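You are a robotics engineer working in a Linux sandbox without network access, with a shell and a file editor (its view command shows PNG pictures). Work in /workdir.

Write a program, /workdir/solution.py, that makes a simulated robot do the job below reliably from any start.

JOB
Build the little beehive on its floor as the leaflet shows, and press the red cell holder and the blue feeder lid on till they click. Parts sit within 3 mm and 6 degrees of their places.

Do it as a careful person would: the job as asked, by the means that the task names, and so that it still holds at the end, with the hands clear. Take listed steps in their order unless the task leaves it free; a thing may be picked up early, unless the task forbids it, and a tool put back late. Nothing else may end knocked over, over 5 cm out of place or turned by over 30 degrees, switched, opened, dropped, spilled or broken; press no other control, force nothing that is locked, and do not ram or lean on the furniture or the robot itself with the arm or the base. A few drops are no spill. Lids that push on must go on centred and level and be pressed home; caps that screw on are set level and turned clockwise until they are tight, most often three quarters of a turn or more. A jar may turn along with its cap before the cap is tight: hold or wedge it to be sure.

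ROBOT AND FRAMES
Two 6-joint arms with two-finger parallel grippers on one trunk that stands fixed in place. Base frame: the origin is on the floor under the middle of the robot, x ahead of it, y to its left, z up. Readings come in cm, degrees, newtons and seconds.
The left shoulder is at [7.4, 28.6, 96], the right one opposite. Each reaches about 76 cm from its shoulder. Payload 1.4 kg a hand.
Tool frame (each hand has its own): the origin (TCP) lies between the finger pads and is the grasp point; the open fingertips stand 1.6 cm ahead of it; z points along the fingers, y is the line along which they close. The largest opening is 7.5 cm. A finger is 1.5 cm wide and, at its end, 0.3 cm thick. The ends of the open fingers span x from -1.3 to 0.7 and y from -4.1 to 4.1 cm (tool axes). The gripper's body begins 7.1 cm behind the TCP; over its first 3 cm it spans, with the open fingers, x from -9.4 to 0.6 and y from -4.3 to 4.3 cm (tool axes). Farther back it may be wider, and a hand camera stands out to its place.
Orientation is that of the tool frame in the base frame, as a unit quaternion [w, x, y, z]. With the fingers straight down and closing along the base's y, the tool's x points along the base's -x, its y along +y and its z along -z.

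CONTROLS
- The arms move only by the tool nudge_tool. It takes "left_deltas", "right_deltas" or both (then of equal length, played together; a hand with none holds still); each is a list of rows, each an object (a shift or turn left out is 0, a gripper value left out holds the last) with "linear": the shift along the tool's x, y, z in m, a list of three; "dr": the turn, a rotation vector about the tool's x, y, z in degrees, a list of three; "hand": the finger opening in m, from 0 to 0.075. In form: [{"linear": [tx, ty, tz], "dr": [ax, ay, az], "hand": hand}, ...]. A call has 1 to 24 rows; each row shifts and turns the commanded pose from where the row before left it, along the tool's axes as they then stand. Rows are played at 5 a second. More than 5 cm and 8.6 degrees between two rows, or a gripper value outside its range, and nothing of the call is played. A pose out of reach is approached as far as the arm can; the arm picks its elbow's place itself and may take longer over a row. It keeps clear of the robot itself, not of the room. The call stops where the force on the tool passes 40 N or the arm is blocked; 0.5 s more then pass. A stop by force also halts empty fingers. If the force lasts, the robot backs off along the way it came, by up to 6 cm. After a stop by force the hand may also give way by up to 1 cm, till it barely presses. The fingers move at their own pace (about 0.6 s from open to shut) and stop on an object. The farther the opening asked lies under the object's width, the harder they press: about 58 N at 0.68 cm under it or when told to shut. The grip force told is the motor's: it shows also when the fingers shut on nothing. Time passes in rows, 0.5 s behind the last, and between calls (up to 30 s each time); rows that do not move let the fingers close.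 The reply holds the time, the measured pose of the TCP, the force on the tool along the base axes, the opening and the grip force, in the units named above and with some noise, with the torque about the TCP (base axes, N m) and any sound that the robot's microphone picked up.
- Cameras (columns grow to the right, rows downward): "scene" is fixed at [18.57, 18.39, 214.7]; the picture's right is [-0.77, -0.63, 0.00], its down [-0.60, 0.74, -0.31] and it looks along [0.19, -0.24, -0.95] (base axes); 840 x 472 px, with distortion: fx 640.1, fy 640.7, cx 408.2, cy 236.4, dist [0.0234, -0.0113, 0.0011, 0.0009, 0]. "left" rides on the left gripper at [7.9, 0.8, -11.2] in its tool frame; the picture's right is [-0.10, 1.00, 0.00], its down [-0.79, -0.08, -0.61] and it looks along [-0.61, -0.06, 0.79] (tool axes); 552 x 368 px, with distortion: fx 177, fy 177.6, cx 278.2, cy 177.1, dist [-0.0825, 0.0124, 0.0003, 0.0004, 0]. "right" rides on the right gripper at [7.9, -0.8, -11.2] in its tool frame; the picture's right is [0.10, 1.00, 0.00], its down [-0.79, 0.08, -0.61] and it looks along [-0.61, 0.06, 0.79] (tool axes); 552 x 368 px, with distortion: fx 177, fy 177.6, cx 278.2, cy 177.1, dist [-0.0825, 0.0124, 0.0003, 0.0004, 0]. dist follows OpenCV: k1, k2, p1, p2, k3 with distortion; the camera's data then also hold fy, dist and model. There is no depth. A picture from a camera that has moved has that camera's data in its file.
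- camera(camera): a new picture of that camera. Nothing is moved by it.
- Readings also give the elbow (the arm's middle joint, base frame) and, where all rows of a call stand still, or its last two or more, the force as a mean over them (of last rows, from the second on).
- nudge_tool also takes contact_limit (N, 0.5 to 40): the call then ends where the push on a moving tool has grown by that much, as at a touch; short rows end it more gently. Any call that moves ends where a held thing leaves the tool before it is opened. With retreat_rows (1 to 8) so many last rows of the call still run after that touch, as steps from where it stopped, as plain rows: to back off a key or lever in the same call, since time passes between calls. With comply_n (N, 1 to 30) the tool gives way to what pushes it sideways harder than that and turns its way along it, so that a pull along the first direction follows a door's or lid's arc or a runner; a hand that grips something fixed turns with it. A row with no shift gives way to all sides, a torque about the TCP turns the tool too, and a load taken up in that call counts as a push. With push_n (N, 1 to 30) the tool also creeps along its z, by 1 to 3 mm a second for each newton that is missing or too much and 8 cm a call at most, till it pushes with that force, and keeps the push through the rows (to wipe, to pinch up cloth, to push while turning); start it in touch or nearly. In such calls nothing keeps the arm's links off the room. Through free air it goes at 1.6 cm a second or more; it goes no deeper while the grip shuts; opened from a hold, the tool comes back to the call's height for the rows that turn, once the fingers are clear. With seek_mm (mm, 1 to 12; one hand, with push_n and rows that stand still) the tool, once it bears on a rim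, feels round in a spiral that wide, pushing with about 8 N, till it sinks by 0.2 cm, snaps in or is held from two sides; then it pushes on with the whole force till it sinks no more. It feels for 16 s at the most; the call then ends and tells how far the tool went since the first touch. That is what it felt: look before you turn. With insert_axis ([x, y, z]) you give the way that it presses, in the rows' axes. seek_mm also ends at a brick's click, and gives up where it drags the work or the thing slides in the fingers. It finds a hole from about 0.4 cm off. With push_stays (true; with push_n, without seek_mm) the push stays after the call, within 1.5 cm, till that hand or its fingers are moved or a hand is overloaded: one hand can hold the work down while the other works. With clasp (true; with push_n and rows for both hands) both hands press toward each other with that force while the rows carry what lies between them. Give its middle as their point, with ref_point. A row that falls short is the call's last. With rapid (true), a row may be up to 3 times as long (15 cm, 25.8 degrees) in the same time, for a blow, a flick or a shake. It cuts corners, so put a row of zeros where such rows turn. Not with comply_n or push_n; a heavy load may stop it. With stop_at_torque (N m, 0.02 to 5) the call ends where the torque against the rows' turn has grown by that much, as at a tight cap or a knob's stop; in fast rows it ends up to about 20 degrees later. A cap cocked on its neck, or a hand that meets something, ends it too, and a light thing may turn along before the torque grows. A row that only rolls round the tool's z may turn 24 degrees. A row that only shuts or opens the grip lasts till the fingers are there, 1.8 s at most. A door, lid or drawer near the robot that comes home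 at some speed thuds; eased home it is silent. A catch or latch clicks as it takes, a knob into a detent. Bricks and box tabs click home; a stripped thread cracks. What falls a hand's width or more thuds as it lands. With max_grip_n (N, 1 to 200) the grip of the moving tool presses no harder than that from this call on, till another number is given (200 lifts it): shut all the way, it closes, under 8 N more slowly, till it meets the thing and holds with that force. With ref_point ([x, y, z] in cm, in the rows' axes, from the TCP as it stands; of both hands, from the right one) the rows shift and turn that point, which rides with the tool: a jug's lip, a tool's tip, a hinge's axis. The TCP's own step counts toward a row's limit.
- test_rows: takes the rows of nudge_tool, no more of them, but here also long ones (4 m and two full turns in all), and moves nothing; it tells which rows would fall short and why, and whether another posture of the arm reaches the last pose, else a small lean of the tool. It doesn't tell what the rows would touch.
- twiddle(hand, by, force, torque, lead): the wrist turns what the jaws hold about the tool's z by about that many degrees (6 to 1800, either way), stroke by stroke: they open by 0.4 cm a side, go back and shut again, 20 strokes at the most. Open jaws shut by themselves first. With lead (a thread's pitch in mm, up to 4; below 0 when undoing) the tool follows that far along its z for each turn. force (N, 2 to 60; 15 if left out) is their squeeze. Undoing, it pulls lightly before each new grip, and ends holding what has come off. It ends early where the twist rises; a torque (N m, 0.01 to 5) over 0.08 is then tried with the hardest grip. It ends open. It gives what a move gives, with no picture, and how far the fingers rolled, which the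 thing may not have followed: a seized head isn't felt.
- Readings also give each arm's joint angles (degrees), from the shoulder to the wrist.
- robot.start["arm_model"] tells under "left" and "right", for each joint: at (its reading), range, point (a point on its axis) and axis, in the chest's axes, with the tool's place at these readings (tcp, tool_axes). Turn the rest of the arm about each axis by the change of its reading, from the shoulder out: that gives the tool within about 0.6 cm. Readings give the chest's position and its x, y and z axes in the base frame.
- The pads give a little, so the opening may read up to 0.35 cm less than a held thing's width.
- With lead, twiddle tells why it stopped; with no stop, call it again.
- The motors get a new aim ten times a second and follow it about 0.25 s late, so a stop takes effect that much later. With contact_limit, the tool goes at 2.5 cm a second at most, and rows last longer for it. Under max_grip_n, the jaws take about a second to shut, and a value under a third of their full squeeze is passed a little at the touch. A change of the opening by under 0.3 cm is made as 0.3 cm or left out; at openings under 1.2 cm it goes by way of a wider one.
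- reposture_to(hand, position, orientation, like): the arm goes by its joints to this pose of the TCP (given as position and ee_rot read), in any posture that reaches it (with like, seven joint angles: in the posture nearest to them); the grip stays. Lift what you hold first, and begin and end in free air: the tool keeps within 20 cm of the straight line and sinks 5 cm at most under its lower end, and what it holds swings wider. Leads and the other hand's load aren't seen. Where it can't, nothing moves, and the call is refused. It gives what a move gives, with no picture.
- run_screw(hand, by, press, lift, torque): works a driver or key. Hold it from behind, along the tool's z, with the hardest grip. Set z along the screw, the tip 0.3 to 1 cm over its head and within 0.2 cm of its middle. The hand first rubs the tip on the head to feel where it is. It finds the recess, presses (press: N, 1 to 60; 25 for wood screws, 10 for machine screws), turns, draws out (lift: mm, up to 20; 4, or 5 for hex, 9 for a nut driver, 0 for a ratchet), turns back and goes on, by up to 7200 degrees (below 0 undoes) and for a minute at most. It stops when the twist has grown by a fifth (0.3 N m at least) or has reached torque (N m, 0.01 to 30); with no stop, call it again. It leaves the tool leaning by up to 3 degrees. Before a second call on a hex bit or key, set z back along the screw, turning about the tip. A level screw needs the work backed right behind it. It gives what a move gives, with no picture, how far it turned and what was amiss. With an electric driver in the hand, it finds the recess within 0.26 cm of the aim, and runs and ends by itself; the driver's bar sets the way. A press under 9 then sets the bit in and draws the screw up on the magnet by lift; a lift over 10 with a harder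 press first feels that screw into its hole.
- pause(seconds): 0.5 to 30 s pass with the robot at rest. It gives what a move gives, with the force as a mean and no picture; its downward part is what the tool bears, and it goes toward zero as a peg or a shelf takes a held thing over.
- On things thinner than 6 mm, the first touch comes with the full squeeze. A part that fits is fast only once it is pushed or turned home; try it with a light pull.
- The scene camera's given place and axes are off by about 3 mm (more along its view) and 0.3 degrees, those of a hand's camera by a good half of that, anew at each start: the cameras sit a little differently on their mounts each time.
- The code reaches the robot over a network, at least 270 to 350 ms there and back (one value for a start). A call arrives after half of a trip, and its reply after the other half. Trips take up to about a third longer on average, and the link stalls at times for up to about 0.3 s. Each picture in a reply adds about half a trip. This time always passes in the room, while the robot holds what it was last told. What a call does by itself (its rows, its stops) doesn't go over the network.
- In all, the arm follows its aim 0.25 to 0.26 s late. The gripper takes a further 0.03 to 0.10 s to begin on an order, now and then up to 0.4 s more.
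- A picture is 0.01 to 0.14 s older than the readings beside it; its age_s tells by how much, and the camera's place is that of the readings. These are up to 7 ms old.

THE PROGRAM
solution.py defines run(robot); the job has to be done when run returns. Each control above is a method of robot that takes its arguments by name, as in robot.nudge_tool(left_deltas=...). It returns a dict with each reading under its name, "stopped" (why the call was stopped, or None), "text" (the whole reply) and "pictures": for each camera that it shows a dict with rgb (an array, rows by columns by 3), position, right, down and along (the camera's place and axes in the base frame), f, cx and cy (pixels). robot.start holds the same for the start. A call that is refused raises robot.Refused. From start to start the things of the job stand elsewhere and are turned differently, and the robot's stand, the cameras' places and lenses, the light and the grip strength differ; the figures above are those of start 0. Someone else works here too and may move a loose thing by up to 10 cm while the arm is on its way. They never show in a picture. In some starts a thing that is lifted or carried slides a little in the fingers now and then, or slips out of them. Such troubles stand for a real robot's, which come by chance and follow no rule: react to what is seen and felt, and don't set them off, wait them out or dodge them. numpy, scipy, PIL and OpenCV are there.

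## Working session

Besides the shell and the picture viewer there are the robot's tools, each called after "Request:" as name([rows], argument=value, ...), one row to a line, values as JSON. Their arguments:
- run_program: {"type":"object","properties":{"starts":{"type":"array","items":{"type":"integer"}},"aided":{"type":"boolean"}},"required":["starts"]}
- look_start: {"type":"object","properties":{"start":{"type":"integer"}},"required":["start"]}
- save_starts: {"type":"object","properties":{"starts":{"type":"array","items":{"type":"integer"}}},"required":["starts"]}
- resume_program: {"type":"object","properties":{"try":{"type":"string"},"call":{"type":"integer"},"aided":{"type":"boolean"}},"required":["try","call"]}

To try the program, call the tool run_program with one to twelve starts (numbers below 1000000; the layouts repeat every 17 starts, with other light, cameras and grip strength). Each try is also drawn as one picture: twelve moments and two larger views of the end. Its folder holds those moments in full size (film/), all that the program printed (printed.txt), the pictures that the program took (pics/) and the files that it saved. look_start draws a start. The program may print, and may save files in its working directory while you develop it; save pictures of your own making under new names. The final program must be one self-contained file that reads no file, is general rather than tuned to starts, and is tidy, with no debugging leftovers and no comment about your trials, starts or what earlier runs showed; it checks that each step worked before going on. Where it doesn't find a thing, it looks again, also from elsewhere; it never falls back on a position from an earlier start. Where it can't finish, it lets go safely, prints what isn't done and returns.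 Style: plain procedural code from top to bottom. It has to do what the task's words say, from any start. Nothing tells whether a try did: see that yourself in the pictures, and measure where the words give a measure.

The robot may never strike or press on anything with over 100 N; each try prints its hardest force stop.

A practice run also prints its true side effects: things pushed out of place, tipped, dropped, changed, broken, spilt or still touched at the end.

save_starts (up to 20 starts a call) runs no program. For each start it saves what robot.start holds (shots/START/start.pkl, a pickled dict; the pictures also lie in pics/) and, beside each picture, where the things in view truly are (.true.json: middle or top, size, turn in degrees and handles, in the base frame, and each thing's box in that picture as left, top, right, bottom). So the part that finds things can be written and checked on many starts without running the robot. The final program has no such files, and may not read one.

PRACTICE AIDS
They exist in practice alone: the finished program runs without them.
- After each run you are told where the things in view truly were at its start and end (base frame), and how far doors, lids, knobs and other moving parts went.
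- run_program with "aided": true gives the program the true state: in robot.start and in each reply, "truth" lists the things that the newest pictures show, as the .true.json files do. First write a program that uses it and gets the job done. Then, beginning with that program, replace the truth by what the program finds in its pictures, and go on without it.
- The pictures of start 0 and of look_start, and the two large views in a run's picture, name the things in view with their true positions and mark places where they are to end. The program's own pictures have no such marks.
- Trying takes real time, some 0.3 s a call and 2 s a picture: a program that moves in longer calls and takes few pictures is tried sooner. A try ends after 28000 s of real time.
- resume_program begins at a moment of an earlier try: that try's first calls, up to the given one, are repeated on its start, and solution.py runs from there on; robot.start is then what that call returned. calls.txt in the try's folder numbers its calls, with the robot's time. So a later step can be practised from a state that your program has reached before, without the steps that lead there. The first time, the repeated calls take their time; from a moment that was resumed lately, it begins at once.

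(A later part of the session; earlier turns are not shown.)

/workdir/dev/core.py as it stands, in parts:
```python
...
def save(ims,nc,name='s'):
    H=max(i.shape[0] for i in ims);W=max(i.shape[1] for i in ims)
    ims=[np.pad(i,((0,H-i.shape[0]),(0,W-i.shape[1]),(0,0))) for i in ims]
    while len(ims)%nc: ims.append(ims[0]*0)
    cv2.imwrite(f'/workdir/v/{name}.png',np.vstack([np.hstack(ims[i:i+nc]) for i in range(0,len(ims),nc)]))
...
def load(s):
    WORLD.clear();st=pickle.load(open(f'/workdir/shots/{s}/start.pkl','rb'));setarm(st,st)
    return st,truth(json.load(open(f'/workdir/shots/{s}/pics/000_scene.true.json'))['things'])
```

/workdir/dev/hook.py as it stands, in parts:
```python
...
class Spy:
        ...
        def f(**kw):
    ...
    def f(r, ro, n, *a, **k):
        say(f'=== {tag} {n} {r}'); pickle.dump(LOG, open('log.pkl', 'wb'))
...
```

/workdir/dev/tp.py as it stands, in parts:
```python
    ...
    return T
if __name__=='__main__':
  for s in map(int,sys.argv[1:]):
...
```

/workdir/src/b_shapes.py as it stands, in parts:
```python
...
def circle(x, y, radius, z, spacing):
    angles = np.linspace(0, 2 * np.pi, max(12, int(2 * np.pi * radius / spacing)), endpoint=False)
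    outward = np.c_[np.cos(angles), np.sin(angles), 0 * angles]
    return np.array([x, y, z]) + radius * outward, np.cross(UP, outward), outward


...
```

```bash
cd /workdir; grep -v creep runs/009_start3/trace.txt | head -95 | cut -c1-190
```

```text
[1 4s] travel left True [ 15. -32. 110.  78.   0.   0.] err [ 0.5  -0.24 -0.65 -0.09 -0.2   0.4 ]
[2 7s] travel right True [-15. -32. 110.  78.   0.   0.] err [-0.24 -0.66 -0.15  0.04  0.24 -0.21]
[5 7s] find leaflet 1 0.45 [66.1 -7.3 74. ] -94
[5 7s] find roof 1 0.25 [71.69 61.61 74.  ] 87
[5 7s] find crown 1 0.08 [ 32.2  -14.47  74.  ] 5
[5 7s] find floor 1 0.26 [50.54 -7.15 74.  ] -100
[5 7s] find stand 1 0.59 [ 32.32 -27.28  74.  ] 95
[5 7s] find box 1 0.58 [ 50.63 -31.74  74.  ] 74
[5 7s] look 1.1s all 0.75 l:0.80,0.4 r:0.51,1.2
[5 7s] find roof 3 0.30 [51.07 25.83 74.  ] 178
[5 7s] find crown 3 0.44 [32.02 17.28 74.  ] -92
[5 7s] find grille 3 0.49 [27.17  2.3  74.  ] 169
[5 7s] find dish 3 0.65 [24.52 -8.71 74.  ] 4
[5 7s] find lid 3 0.87 [33.13 35.25 74.  ] -23
[5 7s] find block 3 0.63 [37.21  2.07 74.  ] 86
[5 7s] find holder 3 0.81 [32.23 -9.57 74.  ] 42
[5 7s] find cup 3 0.66 [51.85 10.6  74.  ] -9
[6 22s] travel left True [-22. -10.  92.  80.   0.   0.] err [ 0.28  0.11  0.41 -0.49  0.31  0.3 ]
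[7 26s] travel right True [ 22. -10.  92.  80.   0.   0.] err [-0.24 -0.3   0.68 -0.42 -0.37 -0.51]
[10 26s] look 1.8s all 0.79 l:0.81,0.2 r:0.26,0.5
[10 26s] find roof 3 0.44 [50.88 25.35 74.  ] -1
[13 36s] friction [-0.02 -0.24  0.22 -0.36  0.09  0.05] [0.39 0.77 1.01 0.83 0.58 0.4 ]
[16 41s] friction [-0.07 -0.06 -0.09  0.   -0.11 -0.05] [0.45 0.8  1.1  0.87 0.68 0.6 ]
[16 41s] site [46. -6. 74.] -59.99999999999999 ['block']
[16 41s] plan block ('left', '0.0 pitch 8 open 3.5999999999999996')
[16 41s] plan block ('left', '0.0 pitch 8 open 3.5999999999999996')
[17 48s] travel right True [-15. -32. 110.  78.   0.   0.] err [ 0.37 -0.11 -0.37 -0.36  0.43  0.69]
[18 53s] travel left True [-45.  42.  87.  46.   5.  50.] err [ 0.21 -0.56 -0.19  0.18 -0.28 -0.11]
[19 53s] look 0.4s all 0.69 l:0.69,0.3 | block n88 s0.98 c120,0.92 d0.03,0.5
[22 58s] look 0.3s all 0.65 l:0.13,0.2 | block n89 s0.99 c120,0.92 d0.03,0.1
[24 63s] grip left 0 1.12 55.7
[28 69s] look 0.3s all 0.66 l:0.19,0.2 | block n44 s1.00 c97,0.91 d0.23,1.7
[28 69s] === pick block True
[29 76s] travel left True [15. 45. 81. 47.  1. 16.] err [ 0.11 -1.79  0.8   0.32  0.29  0.48]
[30 76s] look 0.3s all 0.78 l:0.88,0.5 | block n44 s1.00 c94,0.67 d0.10,0.4
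[38 90s] bear 0 [1.0, 0.0, 4.2] [46.8  42.47 76.44]
[39 92s] grip left 3.29 3.3 0.0
[43 99s] look 0.2s all 0.75 l:0.13,0.2 | block n88 s1.00 c120,0.87 d0.02,0.1
[43 99s] === set_down block True
[43 99s] plan floor ('right', '0.1 pitch 15 open 3.5999999999999996')
[44 104s] travel left True [ 15. -32. 110.  78.   0.   0.] err [-0.14 -1.43  0.29 -0.66 -0.56 -0.31]
[45 109s] travel right True [19. 43. 82. 43.  7. 30.] err [ 0.01 -0.63  0.55  0.32 -0.62 -0.45]
[46 109s] look 0.4s all 0.61 r:0.61,0.7 | floor n991 s0.57 c115,0.70 d0.51,1.1
[50 115s] look 0.3s all 0.63 r:0.19,0.7 | floor n1026 s0.56 c113,0.69 d0.12,0.4
[52 120s] grip right 0 1.36 55.9
[56 126s] look 0.2s all 0.64 r:0.23,0.4 | floor n966 s0.53 c100,0.71 d0.14,0.3
[56 126s] === pick floor True
[57 130s] travel right True [21. 47. 75. 44. -3. -7.] err [-0.2  -1.78  0.67 -0.17  1.65  0.22]
[58 130s] look 0.4s all 0.56 r:0.27,0.3 | floor n971 s0.50 c100,0.67 d0.02,0.1
[66 146s] bear 0 [1.1, 0.2, -1.8] [ 49.68 -13.54  77.64]
[67 148s] grip right 3.5600000000000005 3.57 0.1
[71 153s] look 0.3s all 0.66 r:0.24,0.3 | floor n1031 s0.56 c116,0.66 d0.05,0.4
[71 153s] === set_down floor True
[71 153s] plan grille ('right', '0.1 pitch 0 open 3.4')
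[71 153s] travel left True [ 15. -32. 110.  78.   0.   0.] err [-0.41 -1.53  0.81 -0.55 -0.59 -0.4 ]
[72 159s] travel right True [51. 40. 93. 49. -1. 64.] err [-0.14 -1.51 -0.07  0.16 -1.02 -0.3 ]
[73 159s] look 0.5s all 0.79 r:0.33,0.1 | grille n166 s0.96 c116,0.93 d0.55,0.1
[77 166s] look 0.3s all 0.79 r:0.05,0.1 | grille n163 s0.91 c108,0.93 d0.04,0.1
[79 170s] grip right 0 1.12 56.3
[84 178s] look 0.4s all 0.80 r:0.12,0.1 | grille n135 s0.93 c96,0.86 d0.06,0.8
[84 178s] === pick grille True
[86 187s] travel right True [ 37.  52.  67.  62.   1. -82.] err [ 0.14 -0.69 -0.18  0.55 -0.44  0.51]
[88 195s] travel left True [-65.  18. 142. -32. -23.  68.] err [-0.06 -1.65  0.09  0.95 -0.21 -0.48]
[90 195s] look 1.1s all 0.72 l:0.34,1.8 r:0.22,0.5 | grille n255 s0.85 c163,0.79 d0.02,0.9 MISS [-0.4   0.1   5.47  0.    0.26 -0.16]
[95 203s] look 0.7s all 0.73 l:0.02,0.1 r:0.11,0.1 | grille n241 s0.77 c155,0.71 d0.02,0.2 MISS [ 0.04 -0.31  3.14 -1.03 -0.91 -0.2 ]
[98 206s] look 0.7s all 0.73 l:0.03,0.1 r:0.06,0.1 | grille n237 s0.79 c145,0.72 d0.01,0.3 MISS [ 0.06  0.1   1.84  0.61 -0.46 -0.2 ]
[103 212s] look 0.7s all 0.73 l:0.08,0.3 r:0.06,0.1 | grille n232 s0.88 c142,0.72 d0.04,0.7 MISS [0.02 0.25 1.25 0.85 0.41 0.19]
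[108 218s] look 0.7s all 0.73 l:0.11,0.3 r:0.08,0.2 | grille n231 s0.90 c142,0.71 d0.02,0.1 MISS [-0.12  0.06  0.89  0.53  0.76  0.07]
[113 224s] look 0.7s all 0.74 l:0.06,0.1 r:0.07,0.1 | grille n221 s0.91 c136,0.70 d0.05,0.1 MISS [ 0.13 -0.25  0.52  0.01  0.01 -0.22]
[118 229s] look 0.7s all 0.75 l:0.02,0.1 r:0.10,0.2 | grille n217 s0.95 c136,0.71 d0.02,0.1 MISS [-0.01 -0.11  0.21  0.61  0.33  0.18]
[123 235s] look 0.7s all 0.73 l:0.07,0.2 r:0.04,0.2 | grille n229 s0.89 c143,0.72 d0.03,0.3 MISS [ 0.02 -0.23  0.9   0.99  0.13 -0.09]
[133 249s] look 0.7s all 0.74 l:0.06,0.1 r:0.17,0.3 | grille n176 s0.93 c133,0.73 d0.04,0.2 MISS [-0.   -0.05  0.    1.42  0.1   0.09]
[133 249s] === seat_part grille True
[134 252s] bear 0 [-2.2, -2.1, -0.5] [45.84 -5.63 77.58]
[135 254s] grip right 3.29 3.3 0.0
[140 259s] look 0.7s all 0.72 l:0.13,0.4 r:0.11,0.3 | grille n256 s0.91 c237,0.85 d0.22,1.4 MISS [ 0.02 -0.04 -0.05  0.15  0.18 -0.18]
[140 259s] === build_in grille True
[140 259s] plan block ('left', '0.3 pitch 22 open 3.5999999999999996')
[142 268s] travel right True [-15. -32. 110.  78.   0.   0.] err [ 0.39 -0.72  0.89 -0.89  0.61 -0.  ]
[144 275s] travel left True [ 17.  31. 107.  18.   5.  16.] err [-0.23 -1.45  0.82  0.39 -0.73  0.29]
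[145 275s] look 0.3s all 0.80 l:0.49,1.8 | block n75 s1.00 c120,0.89 d0.71,0.9
[149 282s] look 0.2s all 0.75 l:0.17,0.2 | block n91 s1.00 c120,0.75 d0.02,0.1
[151 287s] grip left 0 1.12 56.3
[155 293s] look 0.2s all 0.78 l:0.18,0.1 | block n45 s0.98 c94,0.58 d0.05,0.5
[155 293s] === pick block True
[157 301s] travel left True [-49.  52.  66.  40.   3.  11.] err [-0.2  -0.58  0.77  1.1   0.2  -0.  ]
[159 308s] travel right True [ 54.  -7. 151.  -1.  10. -72.] err [-0.23  0.01  0.65  0.01  0.22  0.44]
[161 308s] look 1.2s all 0.75 l:0.49,1.8 r:0.17,0.7 | block n106 s0.87 c170,0.86 d0.10,0.1 MISS [ 0.55  0.72  3.91 -0.75 -1.44 -1.41]
[166 316s] look 0.7s all 0.74 l:0.06,0.2 r:0.01,0.1 | block n104 s0.95 c168,0.83 d0.03,0.2 MISS [-0.21 -0.05  3.07 -2.31 -0.38  0.09]
[171 322s] look 0.7s all 0.74 l:0.13,0.2 r:0.05,0.3 | block n105 s0.88 c166,0.87 d0.05,0.2 MISS [ 0.15  0.03  2.21 -1.98 -1.34 -0.38]
[176 328s] look 0.8s all 0.74 l:0.12,0.2 r:0.05,0.2 | block n103 s0.85 c166,0.84 d0.01,0.1 MISS [-0.18 -0.03  2.28 -1.96 -0.65  0.1 ]
[181 333s] look 0.7s all 0.74 l:0.04,0.1 r:0.01,0.0 | block n105 s0.79 c166,0.87 d0.02,0.5 MISS [ 0.17  0.01  1.99 -1.82 -1.01 -0.06]
[185 338s] look 0.7s all 0.74 l:0.15,0.1 r:0.03,0.0 | block n102 s0.80 c167,0.85 d0.01,0.3 MISS [-0.    0.05  1.76 -1.6  -0.98 -0.27]
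[192 346s] look 0.7s all 0.73 l:0.17,0.2 r:0.03,0.1 | block n90 s0.87 c162,0.82 d0.03,0.7 MISS [-0.07  0.05  0.42 -1.31 -0.97 -0.01]
[197 354s] look 0.7s all 0.75 l:0.18,0.2 r:0.01,0.1 | block n101 s0.86 c166,0.82 d0.03,0.4 MISS [ 0.25  0.08  2.76 -1.41 -0.53  0.3 ]
```

View /workdir/runs/009_start0/film.png

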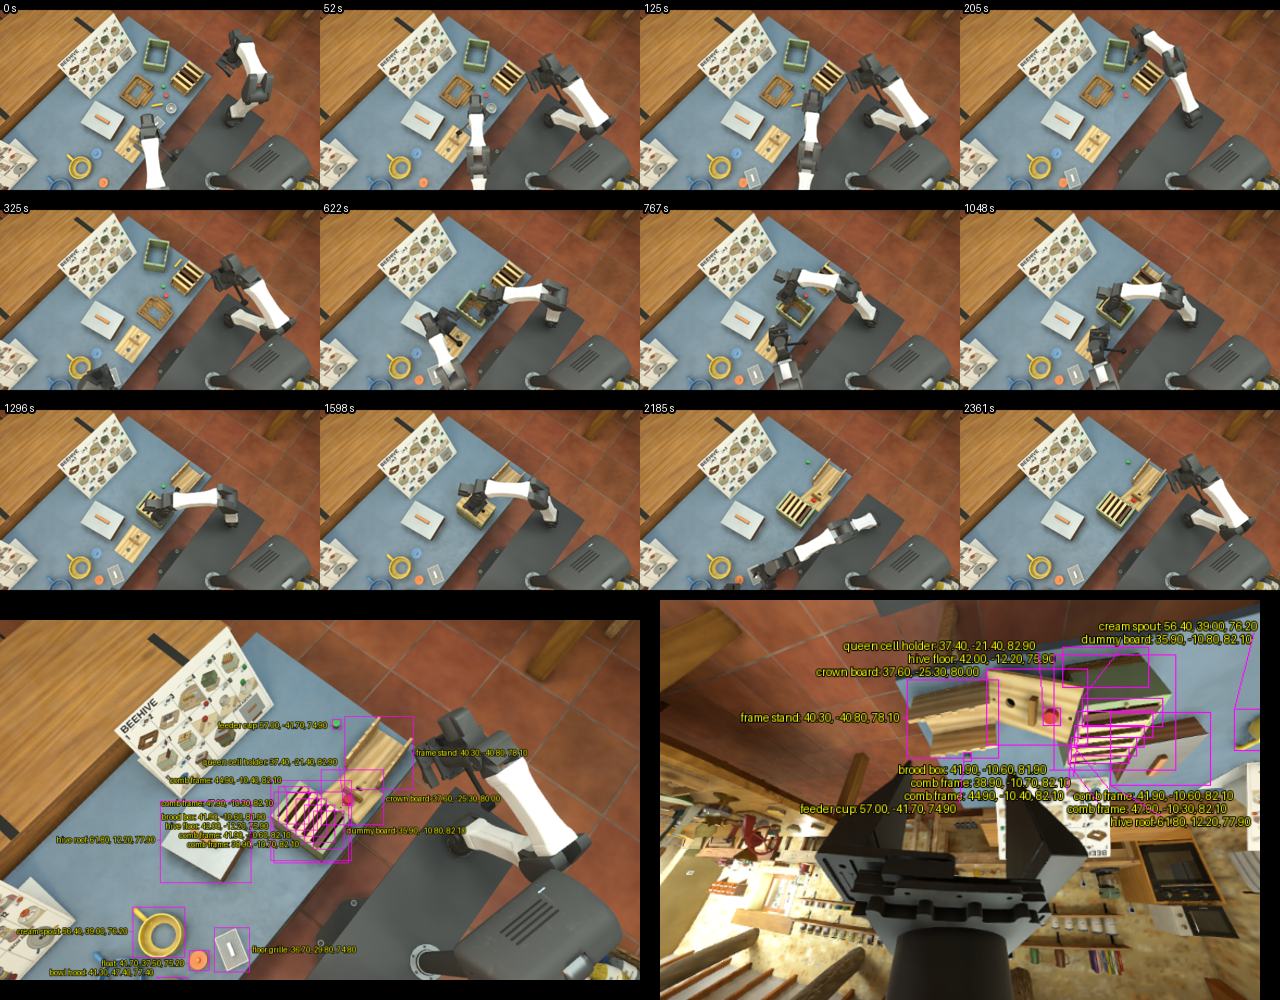

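```bash
cd /workdir; awk '/^\[(9[0-9]|1[0-3][0-9]) /' runs/009_start3/trace.txt | cut -c1-210; stat -c '%y %n' runs/009_start*/trace.txt runs/009_start*/solution.py solution.py
```

```text
[90 195s] look 1.1s all 0.72 l:0.34,1.8 r:0.22,0.5 | grille n255 s0.85 c163,0.79 d0.02,0.9 MISS [-0.4   0.1   5.47  0.    0.26 -0.16]
[91 200s]    creep r ask [ 0.17 -0.29 -1.96] got [ 0.49  0.07 -1.14] dq [ 0.    2.63  0.   -1.36  1.14  0.  ] err [ 0.03 -1.1   0.02 -0.53 -0.22 -0.1 ] F [-0.9, 0.0, -0.3]
[92 201s]    creep r ask [-0.38 -0.4  -0.85] got [-0.56 -0.53 -1.05] dq [ 0.    0.    2.07 -1.35  0.31  0.  ] err [ 0.01  0.26  0.02  0.37 -0.01  0.  ] F [-0.1, 0.1, 0.8]
[93 203s]    creep r ask [ 0.18  0.14 -0.01] got [-0.05 -0.01 -0.21] dq [ 0.    0.    0.   -0.55  0.    0.  ] err [ 0.02  0.29 -0.03  0.52 -0.01 -0.  ] F [-2.2, -1.9, 0.3]
[95 203s] look 0.7s all 0.73 l:0.02,0.1 r:0.11,0.1 | grille n241 s0.77 c155,0.71 d0.02,0.2 MISS [ 0.04 -0.31  3.14 -1.03 -0.91 -0.2 ]
[96 206s]    creep r ask [ 0.22  0.17 -1.46] got [ 0.33  0.2  -1.35] dq [ 0.    0.72  2.07 -3.89  0.    0.  ] err [-0.01 -0.43  0.55 -0.68  0.11  0.  ] F [0.1, 0.8, 0.1]
[98 206s] look 0.7s all 0.73 l:0.03,0.1 r:0.06,0.1 | grille n237 s0.79 c145,0.72 d0.01,0.3 MISS [ 0.06  0.1   1.84  0.61 -0.46 -0.2 ]
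[99 210s]    creep r ask [-0.1   0.   -0.53] got [-0.2  -0.09 -0.57] dq [ 0.    0.66  0.   -0.25 -0.22 -0.19] err [-0.01  0.06  0.    0.24  0.02  0.19] F [-1.5, -0.2, 0.9]
[100 211s]    creep r ask [ 0.1   0.09 -0.01] got [-0.01 -0.02 -0.06] dq [ 0.    0.    0.   -0.29 -0.05 -0.2 ] err [-0.01  0.08 -0.01  0.29  0.05  0.2 ] F [-3.3, -1.6, 1.7]
[101 212s]    creep r ask [ 0.11  0.11 -0.01] got [ 0.3   0.26 -0.02] dq [ 0.    0.    0.   -0.34 -0.07 -0.21] err [ 0.03 -0.02  0.04 -0.56  0.05 -0.29] F [0.6, 0.8, 1.0]
[103 212s] look 0.7s all 0.73 l:0.08,0.3 r:0.06,0.1 | grille n232 s0.88 c142,0.72 d0.04,0.7 MISS [0.02 0.25 1.25 0.85 0.41 0.19]
[104 215s]    creep r ask [-0.21 -0.12 -0.25] got [-0.04 -0.01 -0.05] dq [ 0.    0.16  0.3   0.   -0.12  0.18] err [-0.04 -0.13 -0.26 -0.02 -0.06  0.01] F [1.5, 0.5, 1.2]
[105 216s]    creep r ask [-0.17 -0.11 -0.2 ] got [-0.02 -0.05 -0.14] dq [ 0.    0.11  0.29  0.   -0.04  0.  ] err [-0.02  0.07 -0.28 -0.03  0.1  -0.  ] F [0.4, -0.2, 0.8]
[106 218s]    creep r ask [-0.14 -0.06 -0.11] got [-0.11  0.01 -0.13] dq [ 0.    0.    0.25  0.   -0.14  0.  ] err [-0.04  0.12 -0.24  0.06 -0.24  0.11] F [0.0, -0.4, 0.9]
[108 218s] look 0.7s all 0.73 l:0.11,0.3 r:0.08,0.2 | grille n231 s0.90 c142,0.71 d0.02,0.1 MISS [-0.12  0.06  0.89  0.53  0.76  0.07]
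[109 221s]    creep r ask [ 0.01 -0.12 -0.11] got [-0.11 -0.12 -0.11] dq [0.   0.18 0.   0.   0.38 0.09] err [-0.   -0.17  0.29 -0.02 -0.28 -0.09] F [0.4, 1.1, 0.7]
[110 222s]    creep r ask [ 0.12 -0.01  0.02] got [ 0.07 -0.14 -0.04] dq [ 0.    0.    0.   -0.21  0.27  0.04] err [ 0.03  0.12 -0.    0.2   0.35 -0.05] F [-1.1, -0.9, 1.4]
[111 224s]    creep r ask [ 0.05  0.13 -0.03] got [-0.16 -0.06 -0.27] dq [ 0.    0.    0.   -0.3  -0.26  0.08] err [0.02 0.32 0.04 0.33 0.15 0.22] F [-1.1, -0.7, 1.4]
[113 224s] look 0.7s all 0.74 l:0.06,0.1 r:0.07,0.1 | grille n221 s0.91 c136,0.70 d0.05,0.1 MISS [ 0.13 -0.25  0.52  0.01  0.01 -0.22]
[114 227s]    creep r ask [0.14 0.21 0.32] got [ 0.09  0.19 -0.1 ] dq [ 0.   -0.46  0.   -0.18 -0.31 -0.24] err [-0.03  0.37  0.3  -0.54 -0.12 -0.26] F [3.2, 1.6, -0.1]
[115 228s]    creep r ask [0.03 0.03 0.4 ] got [ 0.01  0.   -0.12] dq [ 0.   -0.64  0.25  0.    0.    0.23] err [-0.01  0.59  0.16 -0.57  0.01 -0.12] F [3.6, 3.5, -1.1]
[116 229s]    creep r ask [0.02 0.02 0.51] got [-0.01 -0.01  0.02] dq [ 0.   -0.87  0.42  0.    0.    0.12] err [-0.03  0.84 -0.42  0.07 -0.09 -0.12] F [3.2, 2.1, -1.4]
[118 229s] look 0.7s all 0.75 l:0.02,0.1 r:0.10,0.2 | grille n217 s0.95 c136,0.71 d0.02,0.1 MISS [-0.01 -0.11  0.21  0.61  0.33  0.18]
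[119 232s]    creep r ask [0.08 0.06 0.59] got [-0.08 -0.04  0.6 ] dq [ 0.   -0.94  0.33  0.    0.    0.13] err [ 0.05 -0.17  0.34  0.08  0.09  0.16] F [2.3, 1.3, -1.7]
[120 234s]    creep r ask [ 0.14  0.11 -0.  ] got [-0.05  0.01  0.05] dq [ 0.    0.    0.   -0.43  0.    0.  ] err [ 0.06 -0.12  0.11  0.45  0.02  0.  ] F [2.3, 1.1, -2.3]
[121 235s]    creep r ask [0.21 0.07 0.01] got [ 0.06 -0.04  0.05] dq [ 0.    0.    0.   -0.5   0.23  0.  ] err [-0.05 -0.06  0.02  0.45 -0.14  0.01] F [0.8, 0.9, -1.7]
[123 235s] look 0.7s all 0.73 l:0.07,0.2 r:0.04,0.2 | grille n229 s0.89 c143,0.72 d0.03,0.3 MISS [ 0.02 -0.23  0.9   0.99  0.13 -0.09]
[124 238s]    creep r ask [ 0.17  0.13 -0.  ] got [0.29 0.09 0.  ] dq [ 0.    0.    0.   -0.51  0.    0.  ] err [-0.02 -0.06  0.16 -0.34  0.3  -0.01] F [2.6, 1.9, -1.5]
[125 240s]    creep r ask [-0.11  0.04 -0.07] got [ 0.01  0.13 -0.03] dq [ 0.    0.    0.12  0.   -0.34  0.  ] err [ 0.09  0.01 -0.07 -0.26  0.24  0.01] F [3.4, 2.8, -1.1]
[126 241s]    creep r ask [-0.12 -0.09 -0.11] got [-0.   -0.03 -0.01] dq [0.   0.   0.27 0.   0.   0.  ] err [-0.1  -0.01 -0.27  0.05 -0.21 -0.01] F [3.5, 1.9, -1.1]
[127 242s]    creep r ask [-0.12 -0.06 -0.45] got [-0.28 -0.1  -0.43] dq [ 0.    0.58  0.   -0.11 -0.07  0.  ] err [ 0.08 -0.46  0.81 -0.44 -0.01  0.01] F [0.7, 0.9, 0.4]
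[128 244s]    creep r ask [ 0.14  0.03 -0.46] got [ 0.04 -0.05 -0.25] dq [ 0.    0.61  0.   -0.79  0.21  0.  ] err [ 0.07 -0.22 -0.05  0.56  0.21  0.09] F [-2.9, -1.2, 2.4]
[129 245s]    creep r ask [ 0.11  0.08 -0.45] got [ 0.04 -0.01 -0.34] dq [ 0.    0.58  0.   -0.79  0.    0.  ] err [-0.02 -0.11 -0.05  0.4   0.06  0.1 ] F [-2.6, -1.5, 3.0]
[130 247s]    creep r ask [ 0.06  0.1  -0.45] got [ 0.01  0.04 -0.04] dq [ 0.    0.57  0.   -0.68 -0.16 -0.25] err [-0.03 -0.43 -0.2   0.81 -0.03 -0.05] F [-3.1, -2.2, 5.8]
[131 249s]    creep r ask [ 0.06  0.06 -0.45] got [-0.    0.03 -0.02] dq [ 0.    0.58  0.   -0.65 -0.04  0.  ] err [ 0.03 -0.38 -0.33  0.93  0.03 -0.  ] F [-4.4, -3.3, 6.6]
[133 249s] look 0.7s all 0.74 l:0.06,0.1 r:0.17,0.3 | grille n176 s0.93 c133,0.73 d0.04,0.2 MISS [-0.   -0.05  0.    1.42  0.1   0.09]
[133 249s] === seat_part grille True
[134 252s] bear 0 [-2.2, -2.1, -0.5] [45.84 -5.63 77.58]
[135 254s] grip right 3.29 3.3 0.0
[136 255s]    creep r ask [0.01 0.01 0.8 ] got [-0.2  -0.19  0.63] dq [ 0.   -1.03  0.    0.78  0.    0.  ] err [-0.03  0.21  0.01  0.49  0.   -0.01] F [-0.2, 0.4, -2.1]
[137 257s]    creep r ask [0.28 0.21 1.99] got [0.37 0.25 2.11] dq [ 0.   -2.58  0.    1.14  0.    0.  ] err [-0.04 -0.04 -0.22  0.11 -0.01 -0.09] F [1.3, 0.6, -1.9]
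[138 259s]    creep r ask [-0.05  0.03  1.73] got [0.56 0.46 2.36] dq [ 0.   -0.54 -3.22  4.84 -0.19  0.  ] err [-0.08 -0.18 -1.22 -0.02 -0.13  0.  ] F [-0.4, -0.5, -1.6]
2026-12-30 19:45:58.710180780 +0000 runs/009_start0/trace.txt
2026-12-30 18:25:51.553853772 +0000 runs/009_start13/trace.txt
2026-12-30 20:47:22.219304079 +0000 runs/009_start3/trace.txt
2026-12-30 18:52:45.718593406 +0000 runs/009_start5/trace.txt
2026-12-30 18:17:00.384192255 +0000 runs/009_start0/solution.py
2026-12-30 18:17:02.035845566 +0000 runs/009_start13/solution.py
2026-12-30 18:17:00.381168562 +0000 runs/009_start3/solution.py
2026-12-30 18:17:01.281199996 +0000 runs/009_start5/solution.py
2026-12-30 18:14:39.212239291 +0000 solution.py
```

```bash
cd /workdir; for s in 0 5 3; do echo S$s; grep -E "===|STOP|SOUND|friction" runs/009_start$s/trace.txt | grep -v "=== pick.*True" | head -32 | cut -c1-170; done
```

```text
S0
[13 33s] friction [-0.12 -0.05 -0.02 -0.18 -0.1  -0.05] [0.31 0.65 0.77 0.7  0.58 0.81]
[16 39s] friction [ 0.15  0.13 -0.25 -0.07  0.28  0.15] [0.36 0.73 0.94 0.83 0.67 0.7 ]
[43 97s] === set_down grille True
[74 163s] === set_down dish True
[104 225s] === set_down block True
[132 280s] === set_down floor True
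[171 393s] === pick grille False
[171 393s] === build_in grille False
[182 416s] STOPPED nudge_tool stopped in row 2 (left hand): the force on the tool passed its limit at 63 N (the readings are from after the stop); the commanded pose is n
[187 425s] === pick grille False
[187 425s] === build_in grille False
[239 514s] === seat_part block True
[246 525s] === build_in block True
[347 668s] === seat_part box True
[354 679s] === build_in box True
[412 775s] === seat_part frame 1 True
[419 786s] === build_in frame 1 False
[473 871s] === seat_part frame 1 True
[480 883s] === build_in frame 1 True
[521 960s] === seat_part frame 2 True
[528 971s] === build_in frame 2 True
[570 1052s] === seat_part frame 3 True
[577 1064s] === build_in frame 3 True
[622 1147s] === seat_part frame 4 True
[629 1159s] === build_in frame 4 True
[684 1255s] === seat_part dummy True
[691 1266s] === build_in dummy False
[733 1339s] === seat_part dummy True
[740 1350s] === build_in dummy False
[891 1569s] === seat_part crown False
[898 1580s] === build_in crown False
[1034 1770s] === seat_part crown False
S5
[13 34s] friction [-0.05 -0.22  0.04 -0.15 -0.09  0.04] [0.37 0.66 0.87 0.78 0.9  0.8 ]
[16 40s] friction [ 0.2  -0.06 -0.01 -0.1   0.12  0.09] [0.42 0.71 0.9  0.83 0.61 0.75]
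[61 116s] === seat_part grille True
[68 127s] === build_in grille True
[295 412s] === seat_part block False
[303 423s] === build_in block False
[307 438s] === pick block False
[307 438s] === build_in block False
[322 486s] === pick box False
[322 486s] === build_in box False
[326 494s] === pick box False
[326 494s] === build_in box False
[338 534s] === pick frame 1 False
[338 534s] === build_in frame 1 False
[341 542s] STOPPED nudge_tool stopped in row 9 (right hand): the force on the tool passed its limit at 40 N (the readings are from after the stop); the commanded pose is 
[343 543s] === pick frame 1 False
[343 543s] === build_in frame 1 False
[347 552s] === pick frame 2 False
[347 552s] === build_in frame 2 False
[351 560s] === pick frame 2 False
[351 560s] === build_in frame 2 False
[354 570s] === pick frame 3 False
[354 570s] === build_in frame 3 False
[358 580s] === pick frame 3 False
[358 580s] === build_in frame 3 False
[362 591s] === pick frame 4 False
[362 591s] === set_down frame 4 False
[362 591s] === build_in frame 4 False
[366 601s] === pick frame 4 False
[366 601s] === set_down frame 4 False
[366 601s] === build_in frame 4 False
[375 622s] === pick dummy False
S3
[13 36s] friction [-0.02 -0.24  0.22 -0.36  0.09  0.05] [0.39 0.77 1.01 0.83 0.58 0.4 ]
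[16 41s] friction [-0.07 -0.06 -0.09  0.   -0.11 -0.05] [0.45 0.8  1.1  0.87 0.68 0.6 ]
[43 99s] === set_down block True
[71 153s] === set_down floor True
[133 249s] === seat_part grille True
[140 259s] === build_in grille True
[249 420s] === seat_part block True
[256 431s] === build_in block True
[345 554s] === seat_part box True
[352 565s] === build_in box True
[408 657s] === seat_part frame 1 True
[415 668s] === build_in frame 1 True
[469 754s] === seat_part frame 2 True
[476 766s] === build_in frame 2 True
[512 841s] STOPPED nudge_tool stopped in row 6 (right hand): the arm was blocked; the commanded pose is now the measured one
[519 855s] STOPPED nudge_tool stopped in row 6 (right hand): the arm was blocked; the commanded pose is now the measured one
[526 868s] STOPPED nudge_tool stopped in row 6 (right hand): the arm was blocked; the commanded pose is now the measured one
[536 885s] STOPPED nudge_tool stopped in row 5 (right hand): the arm was blocked; the commanded pose is now the measured one
[540 894s] STOPPED nudge_tool stopped in row 7 (right hand): the arm was blocked; the commanded pose is now the measured one
[546 905s] STOPPED nudge_tool stopped in row 6 (right hand): the arm was blocked; the commanded pose is now the measured one
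[552 916s] STOPPED nudge_tool stopped in row 8 (right hand): the arm was blocked; the commanded pose is now the measured one
[558 927s] STOPPED nudge_tool stopped in row 7 (right hand): the arm was blocked; the commanded pose is now the measured one
[567 943s] STOPPED nudge_tool stopped in row 7 (right hand): the arm was blocked; the commanded pose is now the measured one
[573 954s] STOPPED nudge_tool stopped in row 7 (right hand): the arm was blocked; the commanded pose is now the measured one
[579 966s] STOPPED nudge_tool stopped in row 9 (right hand): the arm was blocked; the commanded pose is now the measured one
[583 976s] STOPPED nudge_tool stopped in row 8 (right hand): the arm was blocked; the commanded pose is now the measured one
[589 988s] STOPPED nudge_tool stopped in row 8 (right hand): the arm was blocked; the commanded pose is now the measured one
[594 997s] STOPPED nudge_tool stopped in row 9 (right hand): the arm was blocked; the commanded pose is now the measured one
[599 1006s] STOPPED nudge_tool stopped in row 9 (right hand): the arm was blocked; the commanded pose is now the measured one
[605 1018s] STOPPED nudge_tool stopped in row 9 (right hand): the arm was blocked; the commanded pose is now the measured one
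[611 1030s] STOPPED nudge_tool stopped in row 10 (right hand): the arm was blocked; the commanded pose is now the measured one
[617 1043s] STOPPED nudge_tool stopped in row 10 (right hand): the arm was blocked; the commanded pose is now the measured one
```

```bash
cd /workdir; export OMP_NUM_THREADS=1 OPENBLAS_NUM_THREADS=1
cat > dev/fr.py <<'E'
from core import *
def scat(x,y,c,title,xr,yr,W=330,H=300):
    im=np.full((H,W,3),255,np.uint8);f=lambda a,b:(int((a-xr[0])/(xr[1]-xr[0])*W),int(H-(b-yr[0])/(yr[1]-yr[0])*H))
    for g in np.arange(-10,10,.5):
        col=(150,150,150) if g==0 else (225,225,225) if g%1 else (200,200,200)
        cv2.line(im,f(g,yr[0]),f(g,yr[1]),col);cv2.line(im,f(xr[0],g),f(xr[1],g),col)
    for a,b,k in zip(x,y,c): cv2.circle(im,f(a,b),1,[(0,0,255),(255,0,0),(0,150,0),(0,0,0)][int(k)],-1)
    cv2.putText(im,title,(5,15),0,.5,(0,0,0),1);cv2.rectangle(im,(0,0),(W-1,H-1),(0,0,0));return im
if __name__=='__main__':
  ims=[]
  for s,h,hi in ((0,'right',1030),(3,'right',480),(5,'right',300),(0,'left',250)):
    L=[e for e in pickle.load(open(f'runs/009_start{s}/log.pkl','rb')) if e[0]=='creep' and e[2]==h and e[1]<hi]
    for j in range(6):
        x=np.array([e[5]['command'][j]-e[4]['joints'][j] for e in L]);y=np.array([e[5]['joints'][j]-e[4]['joints'][j] for e in L]);c=[2 if e[3][j]==0 else e[3][j]>0 for e in L]
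        ims.append(scat(x,y,c,f'{s}{h[0]} j{j}',(-4,4),(-3,3)))
  save(ims,6)
E
python dev/fr.py
```

```text
(no output)
```

View /workdir/v/s.png

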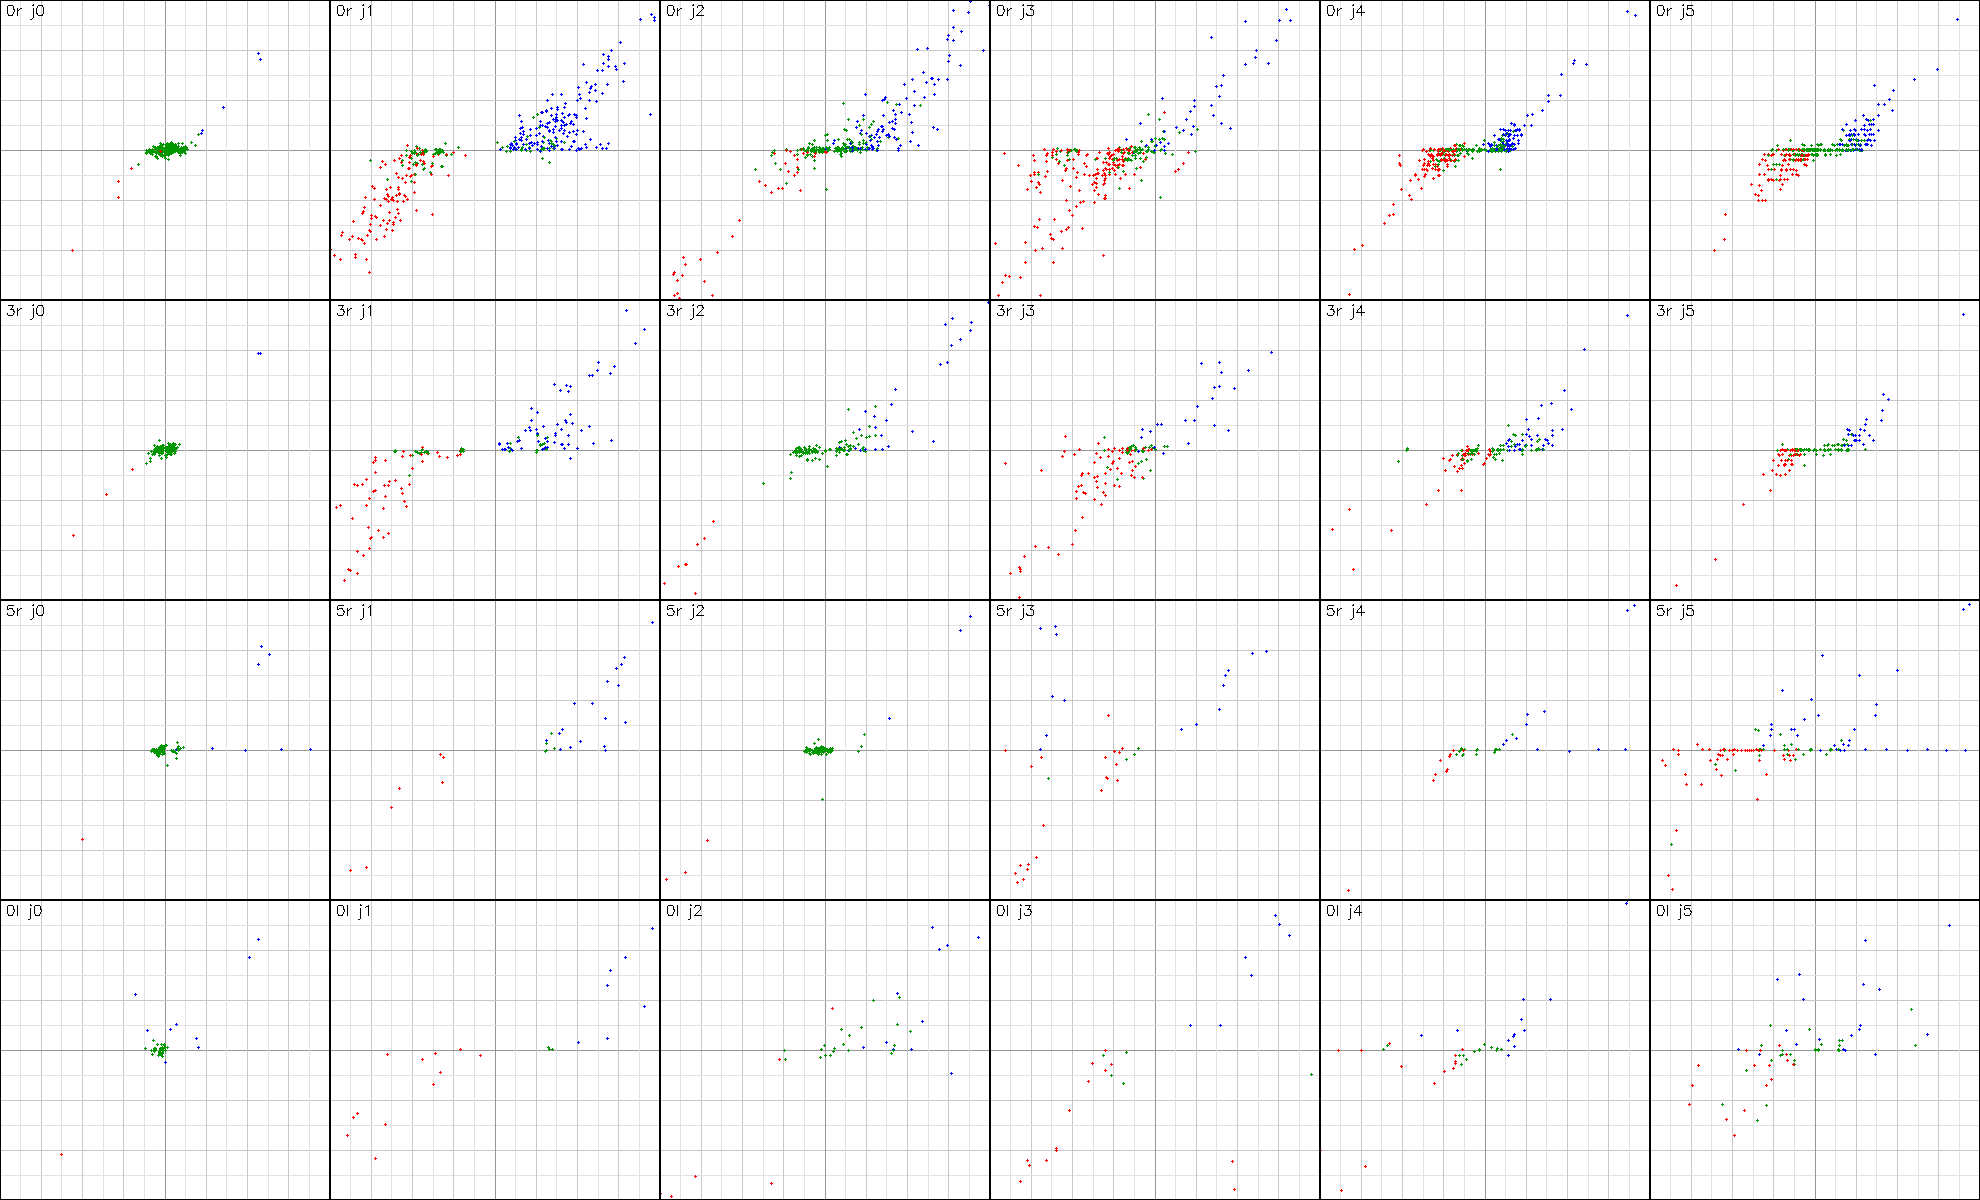

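```bash
cd /workdir; awk '/^\[(49[5-9]|50[0-9]|51[0-4]) /' runs/009_start3/trace.txt | cut -c1-230; echo; awk '/^\[(7[0-9]|8[0-9]|9[0-4]) /' runs/009_start5/trace.txt | cut -c1-230
```

```text
[495 808s] look 1.3s all 0.73 l:0.22,0.8 r:0.13,1.0 | frame 3 n457 s0.72 c223,0.27 d0.09,0.0 MISS [-0.62  0.45 10.4   0.51  0.86 -1.43] | box n1000 s0.67 c176,0.71 d0.09,0.1
[496 813s]    creep r ask [ 0.29  0.62 -1.35] got [-0.08  0.33 -1.23] dq [ 0.    1.9   0.   -1.28 -1.57 -0.91] err [ 0.06 -0.28  0.01  1.08  0.49  0.4 ] F [-0.6, -0.1, 0.2]
[497 814s]    creep r ask [ 0.35  0.3  -0.13] got [ 0.29  0.31 -0.37] dq [ 0.    0.27  0.   -1.08 -0.37 -0.39] err [-0.01  0.31 -0.    0.1  -0.22 -0.11] F [-1.1, -0.9, -0.1]
[499 814s] look 0.8s all 0.74 l:0.13,0.2 r:0.07,0.4 | frame 3 n452 s0.75 c222,0.24 d0.11,0.4 MISS [-0.01 -0.04  8.79  0.97 -0.13  0.07] | box n994 s0.68 c171,0.76 d0.09,0.2
[500 819s]    creep r ask [ 0.02  0.   -2.79] got [-0.44 -0.16 -2.26] dq [ 0.   -1.47  8.84 -8.21  0.   -0.05] err [ 0.05 -0.65 -0.26  1.39 -0.22 -0.14] F [4.0, 0.7, 5.2]
[501 821s]    creep r ask [ 0.52  0.18 -2.82] got [ 1.3   0.71 -1.54] dq [ 0.    1.1   4.76 -6.42  0.42  0.24] err [-0.02 -0.97 -0.86 -1.2  -0.21  0.16] F [0.5, 0.2, 7.4]
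[502 824s]    creep r ask [-0.76 -0.51 -2.81] got [ 0.58  0.4  -1.01] dq [ 0.    1.49  3.38 -1.89  0.2   0.  ] err [ 0.12 -1.43 -0.72 -2.82 -0.01  0.2 ] F [1.4, 0.2, 10.5]
[503 826s]    creep r ask [-1.39 -0.94 -2.1 ] got [ 0.31  0.14 -0.71] dq [ 0.    0.27  3.42  0.    0.29 -0.37] err [-0.03 -0.55 -0.95 -3.65 -0.28  0.26] F [2.9, 2.0, 15.4]
[504 829s]    creep r ask [-1.67 -1.07 -1.42] got [-0.03 -0.19 -0.1 ] dq [ 0.    1.04  0.    4.59  0.21 -0.27] err [-0.13 -1.1   0.25 -4.56 -0.1   0.17] F [-0.7, 0.6, 14.2]
[506 829s] look 1.0s all 0.69 l:0.07,0.2 r:0.34,0.8 | frame 3 n362 s0.43 c187,0.22 d0.07,0.8 MISS [ 0.12 -2.98  3.73 -6.49 -0.15 -0.73] | box n1026 s0.63 c142,0.66 d0.05,0.1
[507 833s]    creep r ask [-1.69 -1.12 -1.97] got [-0.11  0.02 -0.15] dq [ 0.    1.75  0.    4.5   0.19 -0.85] err [ 0.14 -1.11 -0.9  -3.37 -0.11  0.56] F [0.9, 0.7, 17.9]
[508 835s]    creep r ask [-1.58 -1.13 -1.77] got [-0.19 -0.15 -0.27] dq [ 0.    1.56  0.    4.31  0.47 -0.56] err [ 0.11 -1.19 -0.21 -3.56 -0.08  0.36] F [2.8, 2.8, 20.1]
[509 837s]    creep r ask [-1.41 -0.99 -1.48] got [-0.03 -0.15 -0.15] dq [ 0.    0.96  0.68  3.08  0.37 -0.36] err [-0.08 -0.56 -1.11 -2.41 -0.25  0.15] F [2.9, 3.2, 22.2]
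[511 837s] look 0.8s all 0.65 l:0.02,0.1 r:0.48,1.4 | frame 3 n373 s0.43 c194,0.20 d0.04,0.4 MISS [ 0.11 -2.48  3.56 -5.13  0.5  -0.52] | box n1001 s0.49 c149,0.69 d0.01,0.1
[512 841s] STOPPED nudge_tool stopped in row 6 (right hand): the arm was blocked; the commanded pose is now the measured one
[513 842s]    creep r ask [-1.43 -1.02 -2.03] got [0.47 0.51 0.64] dq [ 0.    1.53  0.98  2.61  0.38 -0.66] err [ 0.12 -1.86 -1.49 -3.51 -0.69  0.86] F [-1.9, -1.7, 0.4]
[514 846s]    creep r ask [-1.83 -1.5  -2.72] got [-0.02 -0.24 -0.22] dq [ 0.    2.6   0.    5.04  1.01 -0.91] err [-0.02 -0.89 -2.82 -1.77 -0.74 -0.38] F [-3.8, -3.1, 14.0]

[70 137s] travel left True [ 15. -32. 110.  78.   0.   0.] err [ 0.08 -0.4   0.8  -0.6  -0.18  0.19]
[71 141s] travel right True [ 51.  44.  84.  50.   1. -38.] err [-0.05 -1.71 -0.04  0.92 -0.57 -0.91]
[72 141s] look 0.3s all 0.71 r:0.16,0.5 | block n87 s1.00 c120,0.92 d0.14,0.2
[73 144s]    creep r ask [ 0.12  0.01 -2.78] got [ 0.27  0.28 -1.82] dq [ 0.    3.99  0.   -2.7   0.54  1.09] err [ 0.08 -1.44  0.04  0.11 -0.04 -0.19] F [-1.2, -1.6, 1.1]
[74 146s]    creep r ask [-0.17 -0.31 -1.13] got [-0.06 -0.27 -1.13] dq [ 0.    1.66  0.   -0.33  0.25  0.25] err [-0.08 -0.04  0.05 -0.28 -0.01 -0.06] F [-1.2, -1.0, 0.5]
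[75 146s] look 0.3s all 0.70 r:0.05,0.1 | block n88 s0.98 c120,0.88 d0.00,0.1
[76 149s]    creep r ask [-0.08  0.04 -2.58] got [-0.27 -0.08 -2.63] dq [ 0.    3.6   0.   -2.55 -0.3   0.  ] err [ 0.03  0.09  0.01  0.41 -0.12  0.2 ] F [-1.3, -2.1, 1.1]
[77 150s]    creep r ask [ 0.17  0.14 -0.03] got [ 0.17  0.2  -0.02] dq [ 0.    0.    0.   -0.43  0.   -0.79] err [-0.01 -0.03  0.01 -0.14 -0.09  0.29] F [-0.4, -0.7, 1.7]
[78 152s] grip right 0 1.12 56.2
[79 154s]    creep r ask [0.  0.  0.8] got [-0.28 -0.4   0.17] dq [ 0.   -1.1   0.    0.91  0.    0.  ] err [-0.07  0.95  0.01  0.37 -0.11 -0.2 ] F [1.4, 1.0, -1.6]
[80 156s]    creep r ask [0.31 0.44 2.25] got [0.21 0.29 1.98] dq [ 0.   -3.25  0.    1.42 -0.1   0.  ] err [ 0.02  0.47 -0.09  0.18  0.09 -0.1 ] F [1.0, 0.6, -1.6]
[81 158s]    creep r ask [0.11 0.16 1.9 ] got [0.19 0.14 1.91] dq [ 0.   -2.7   0.    1.51  0.    0.23] err [-0.13 -0.01 -0.02 -0.02 -0.09 -0.14] F [1.6, 2.0, -0.6]
[82 158s] look 0.2s all 0.70 r:0.10,0.2 | block n45 s1.00 c99,0.78 d0.09,0.3
[82 158s] === pick block True
[83 163s] travel right True [ 40.  48.  75.  56.   2. -53.] err [ 0.07 -1.63  0.65  0.16 -0.32  0.38]
[85 169s] travel left True [-72.  43. 144. -77. -31.  70.] err [ 22.18 -47.92  -8.97  63.18   8.74 -18.4 ]
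[87 169s] look 0.9s all 0.73 l:0.53,1.6 r:0.26,0.5 | block n68 s0.87 c135,0.65 d0.18,0.6 MISS [ 0.2   0.19  4.97 -0.81 -1.56 -0.35]
[88 172s]    creep r ask [ 0.26 -0.09 -2.06] got [0.12 0.1  0.01] dq [ 0.    2.86  0.   -1.88  0.78 -0.37] err [ 0.   -2.87 -0.03  1.56 -0.78  0.36] F [-2.0, -0.9, 0.0]
[89 174s]    creep r ask [ 0.15 -0.19 -2.08] got [ 0.28  0.18 -0.08] dq [ 0.    2.89  0.   -1.53  0.78 -0.36] err [-0.05 -2.8  -0.02  0.76 -0.81  0.16] F [-1.7, -1.6, -0.1]
[90 175s]    creep r ask [-0.13 -0.38 -2.02] got [ 0.01 -0.    0.  ] dq [ 0.    2.81  0.   -0.73  0.68 -0.2 ] err [-0.01 -2.8  -0.01  0.72 -0.68  0.2 ] F [-2.1, -0.9, 0.9]
[92 175s] look 0.7s all 0.73 l:0.02,0.1 r:0.04,0.1 | block n70 s0.84 c135,0.61 d0.02,0.1 MISS [ 0.43 -0.25  4.91 -1.69 -2.24  0.05]
[93 177s]    creep r ask [-0.1  -0.33 -2.43] got [ 0.   -0.01 -0.02] dq [ 0.    3.35  0.   -1.18  0.66  0.  ] err [-0.01 -3.35  0.05  1.13 -0.65  0.01] F [-2.3, -0.9, 1.5]
[94 178s]    creep r ask [-0.11 -0.33 -2.41] got [ 0.01  0.   -0.  ] dq [ 0.    3.33  0.   -1.17  0.63  0.  ] err [-0.   -3.3  -0.03  1.18 -0.62  0.  ] F [-1.7, -1.8, -0.1]
```

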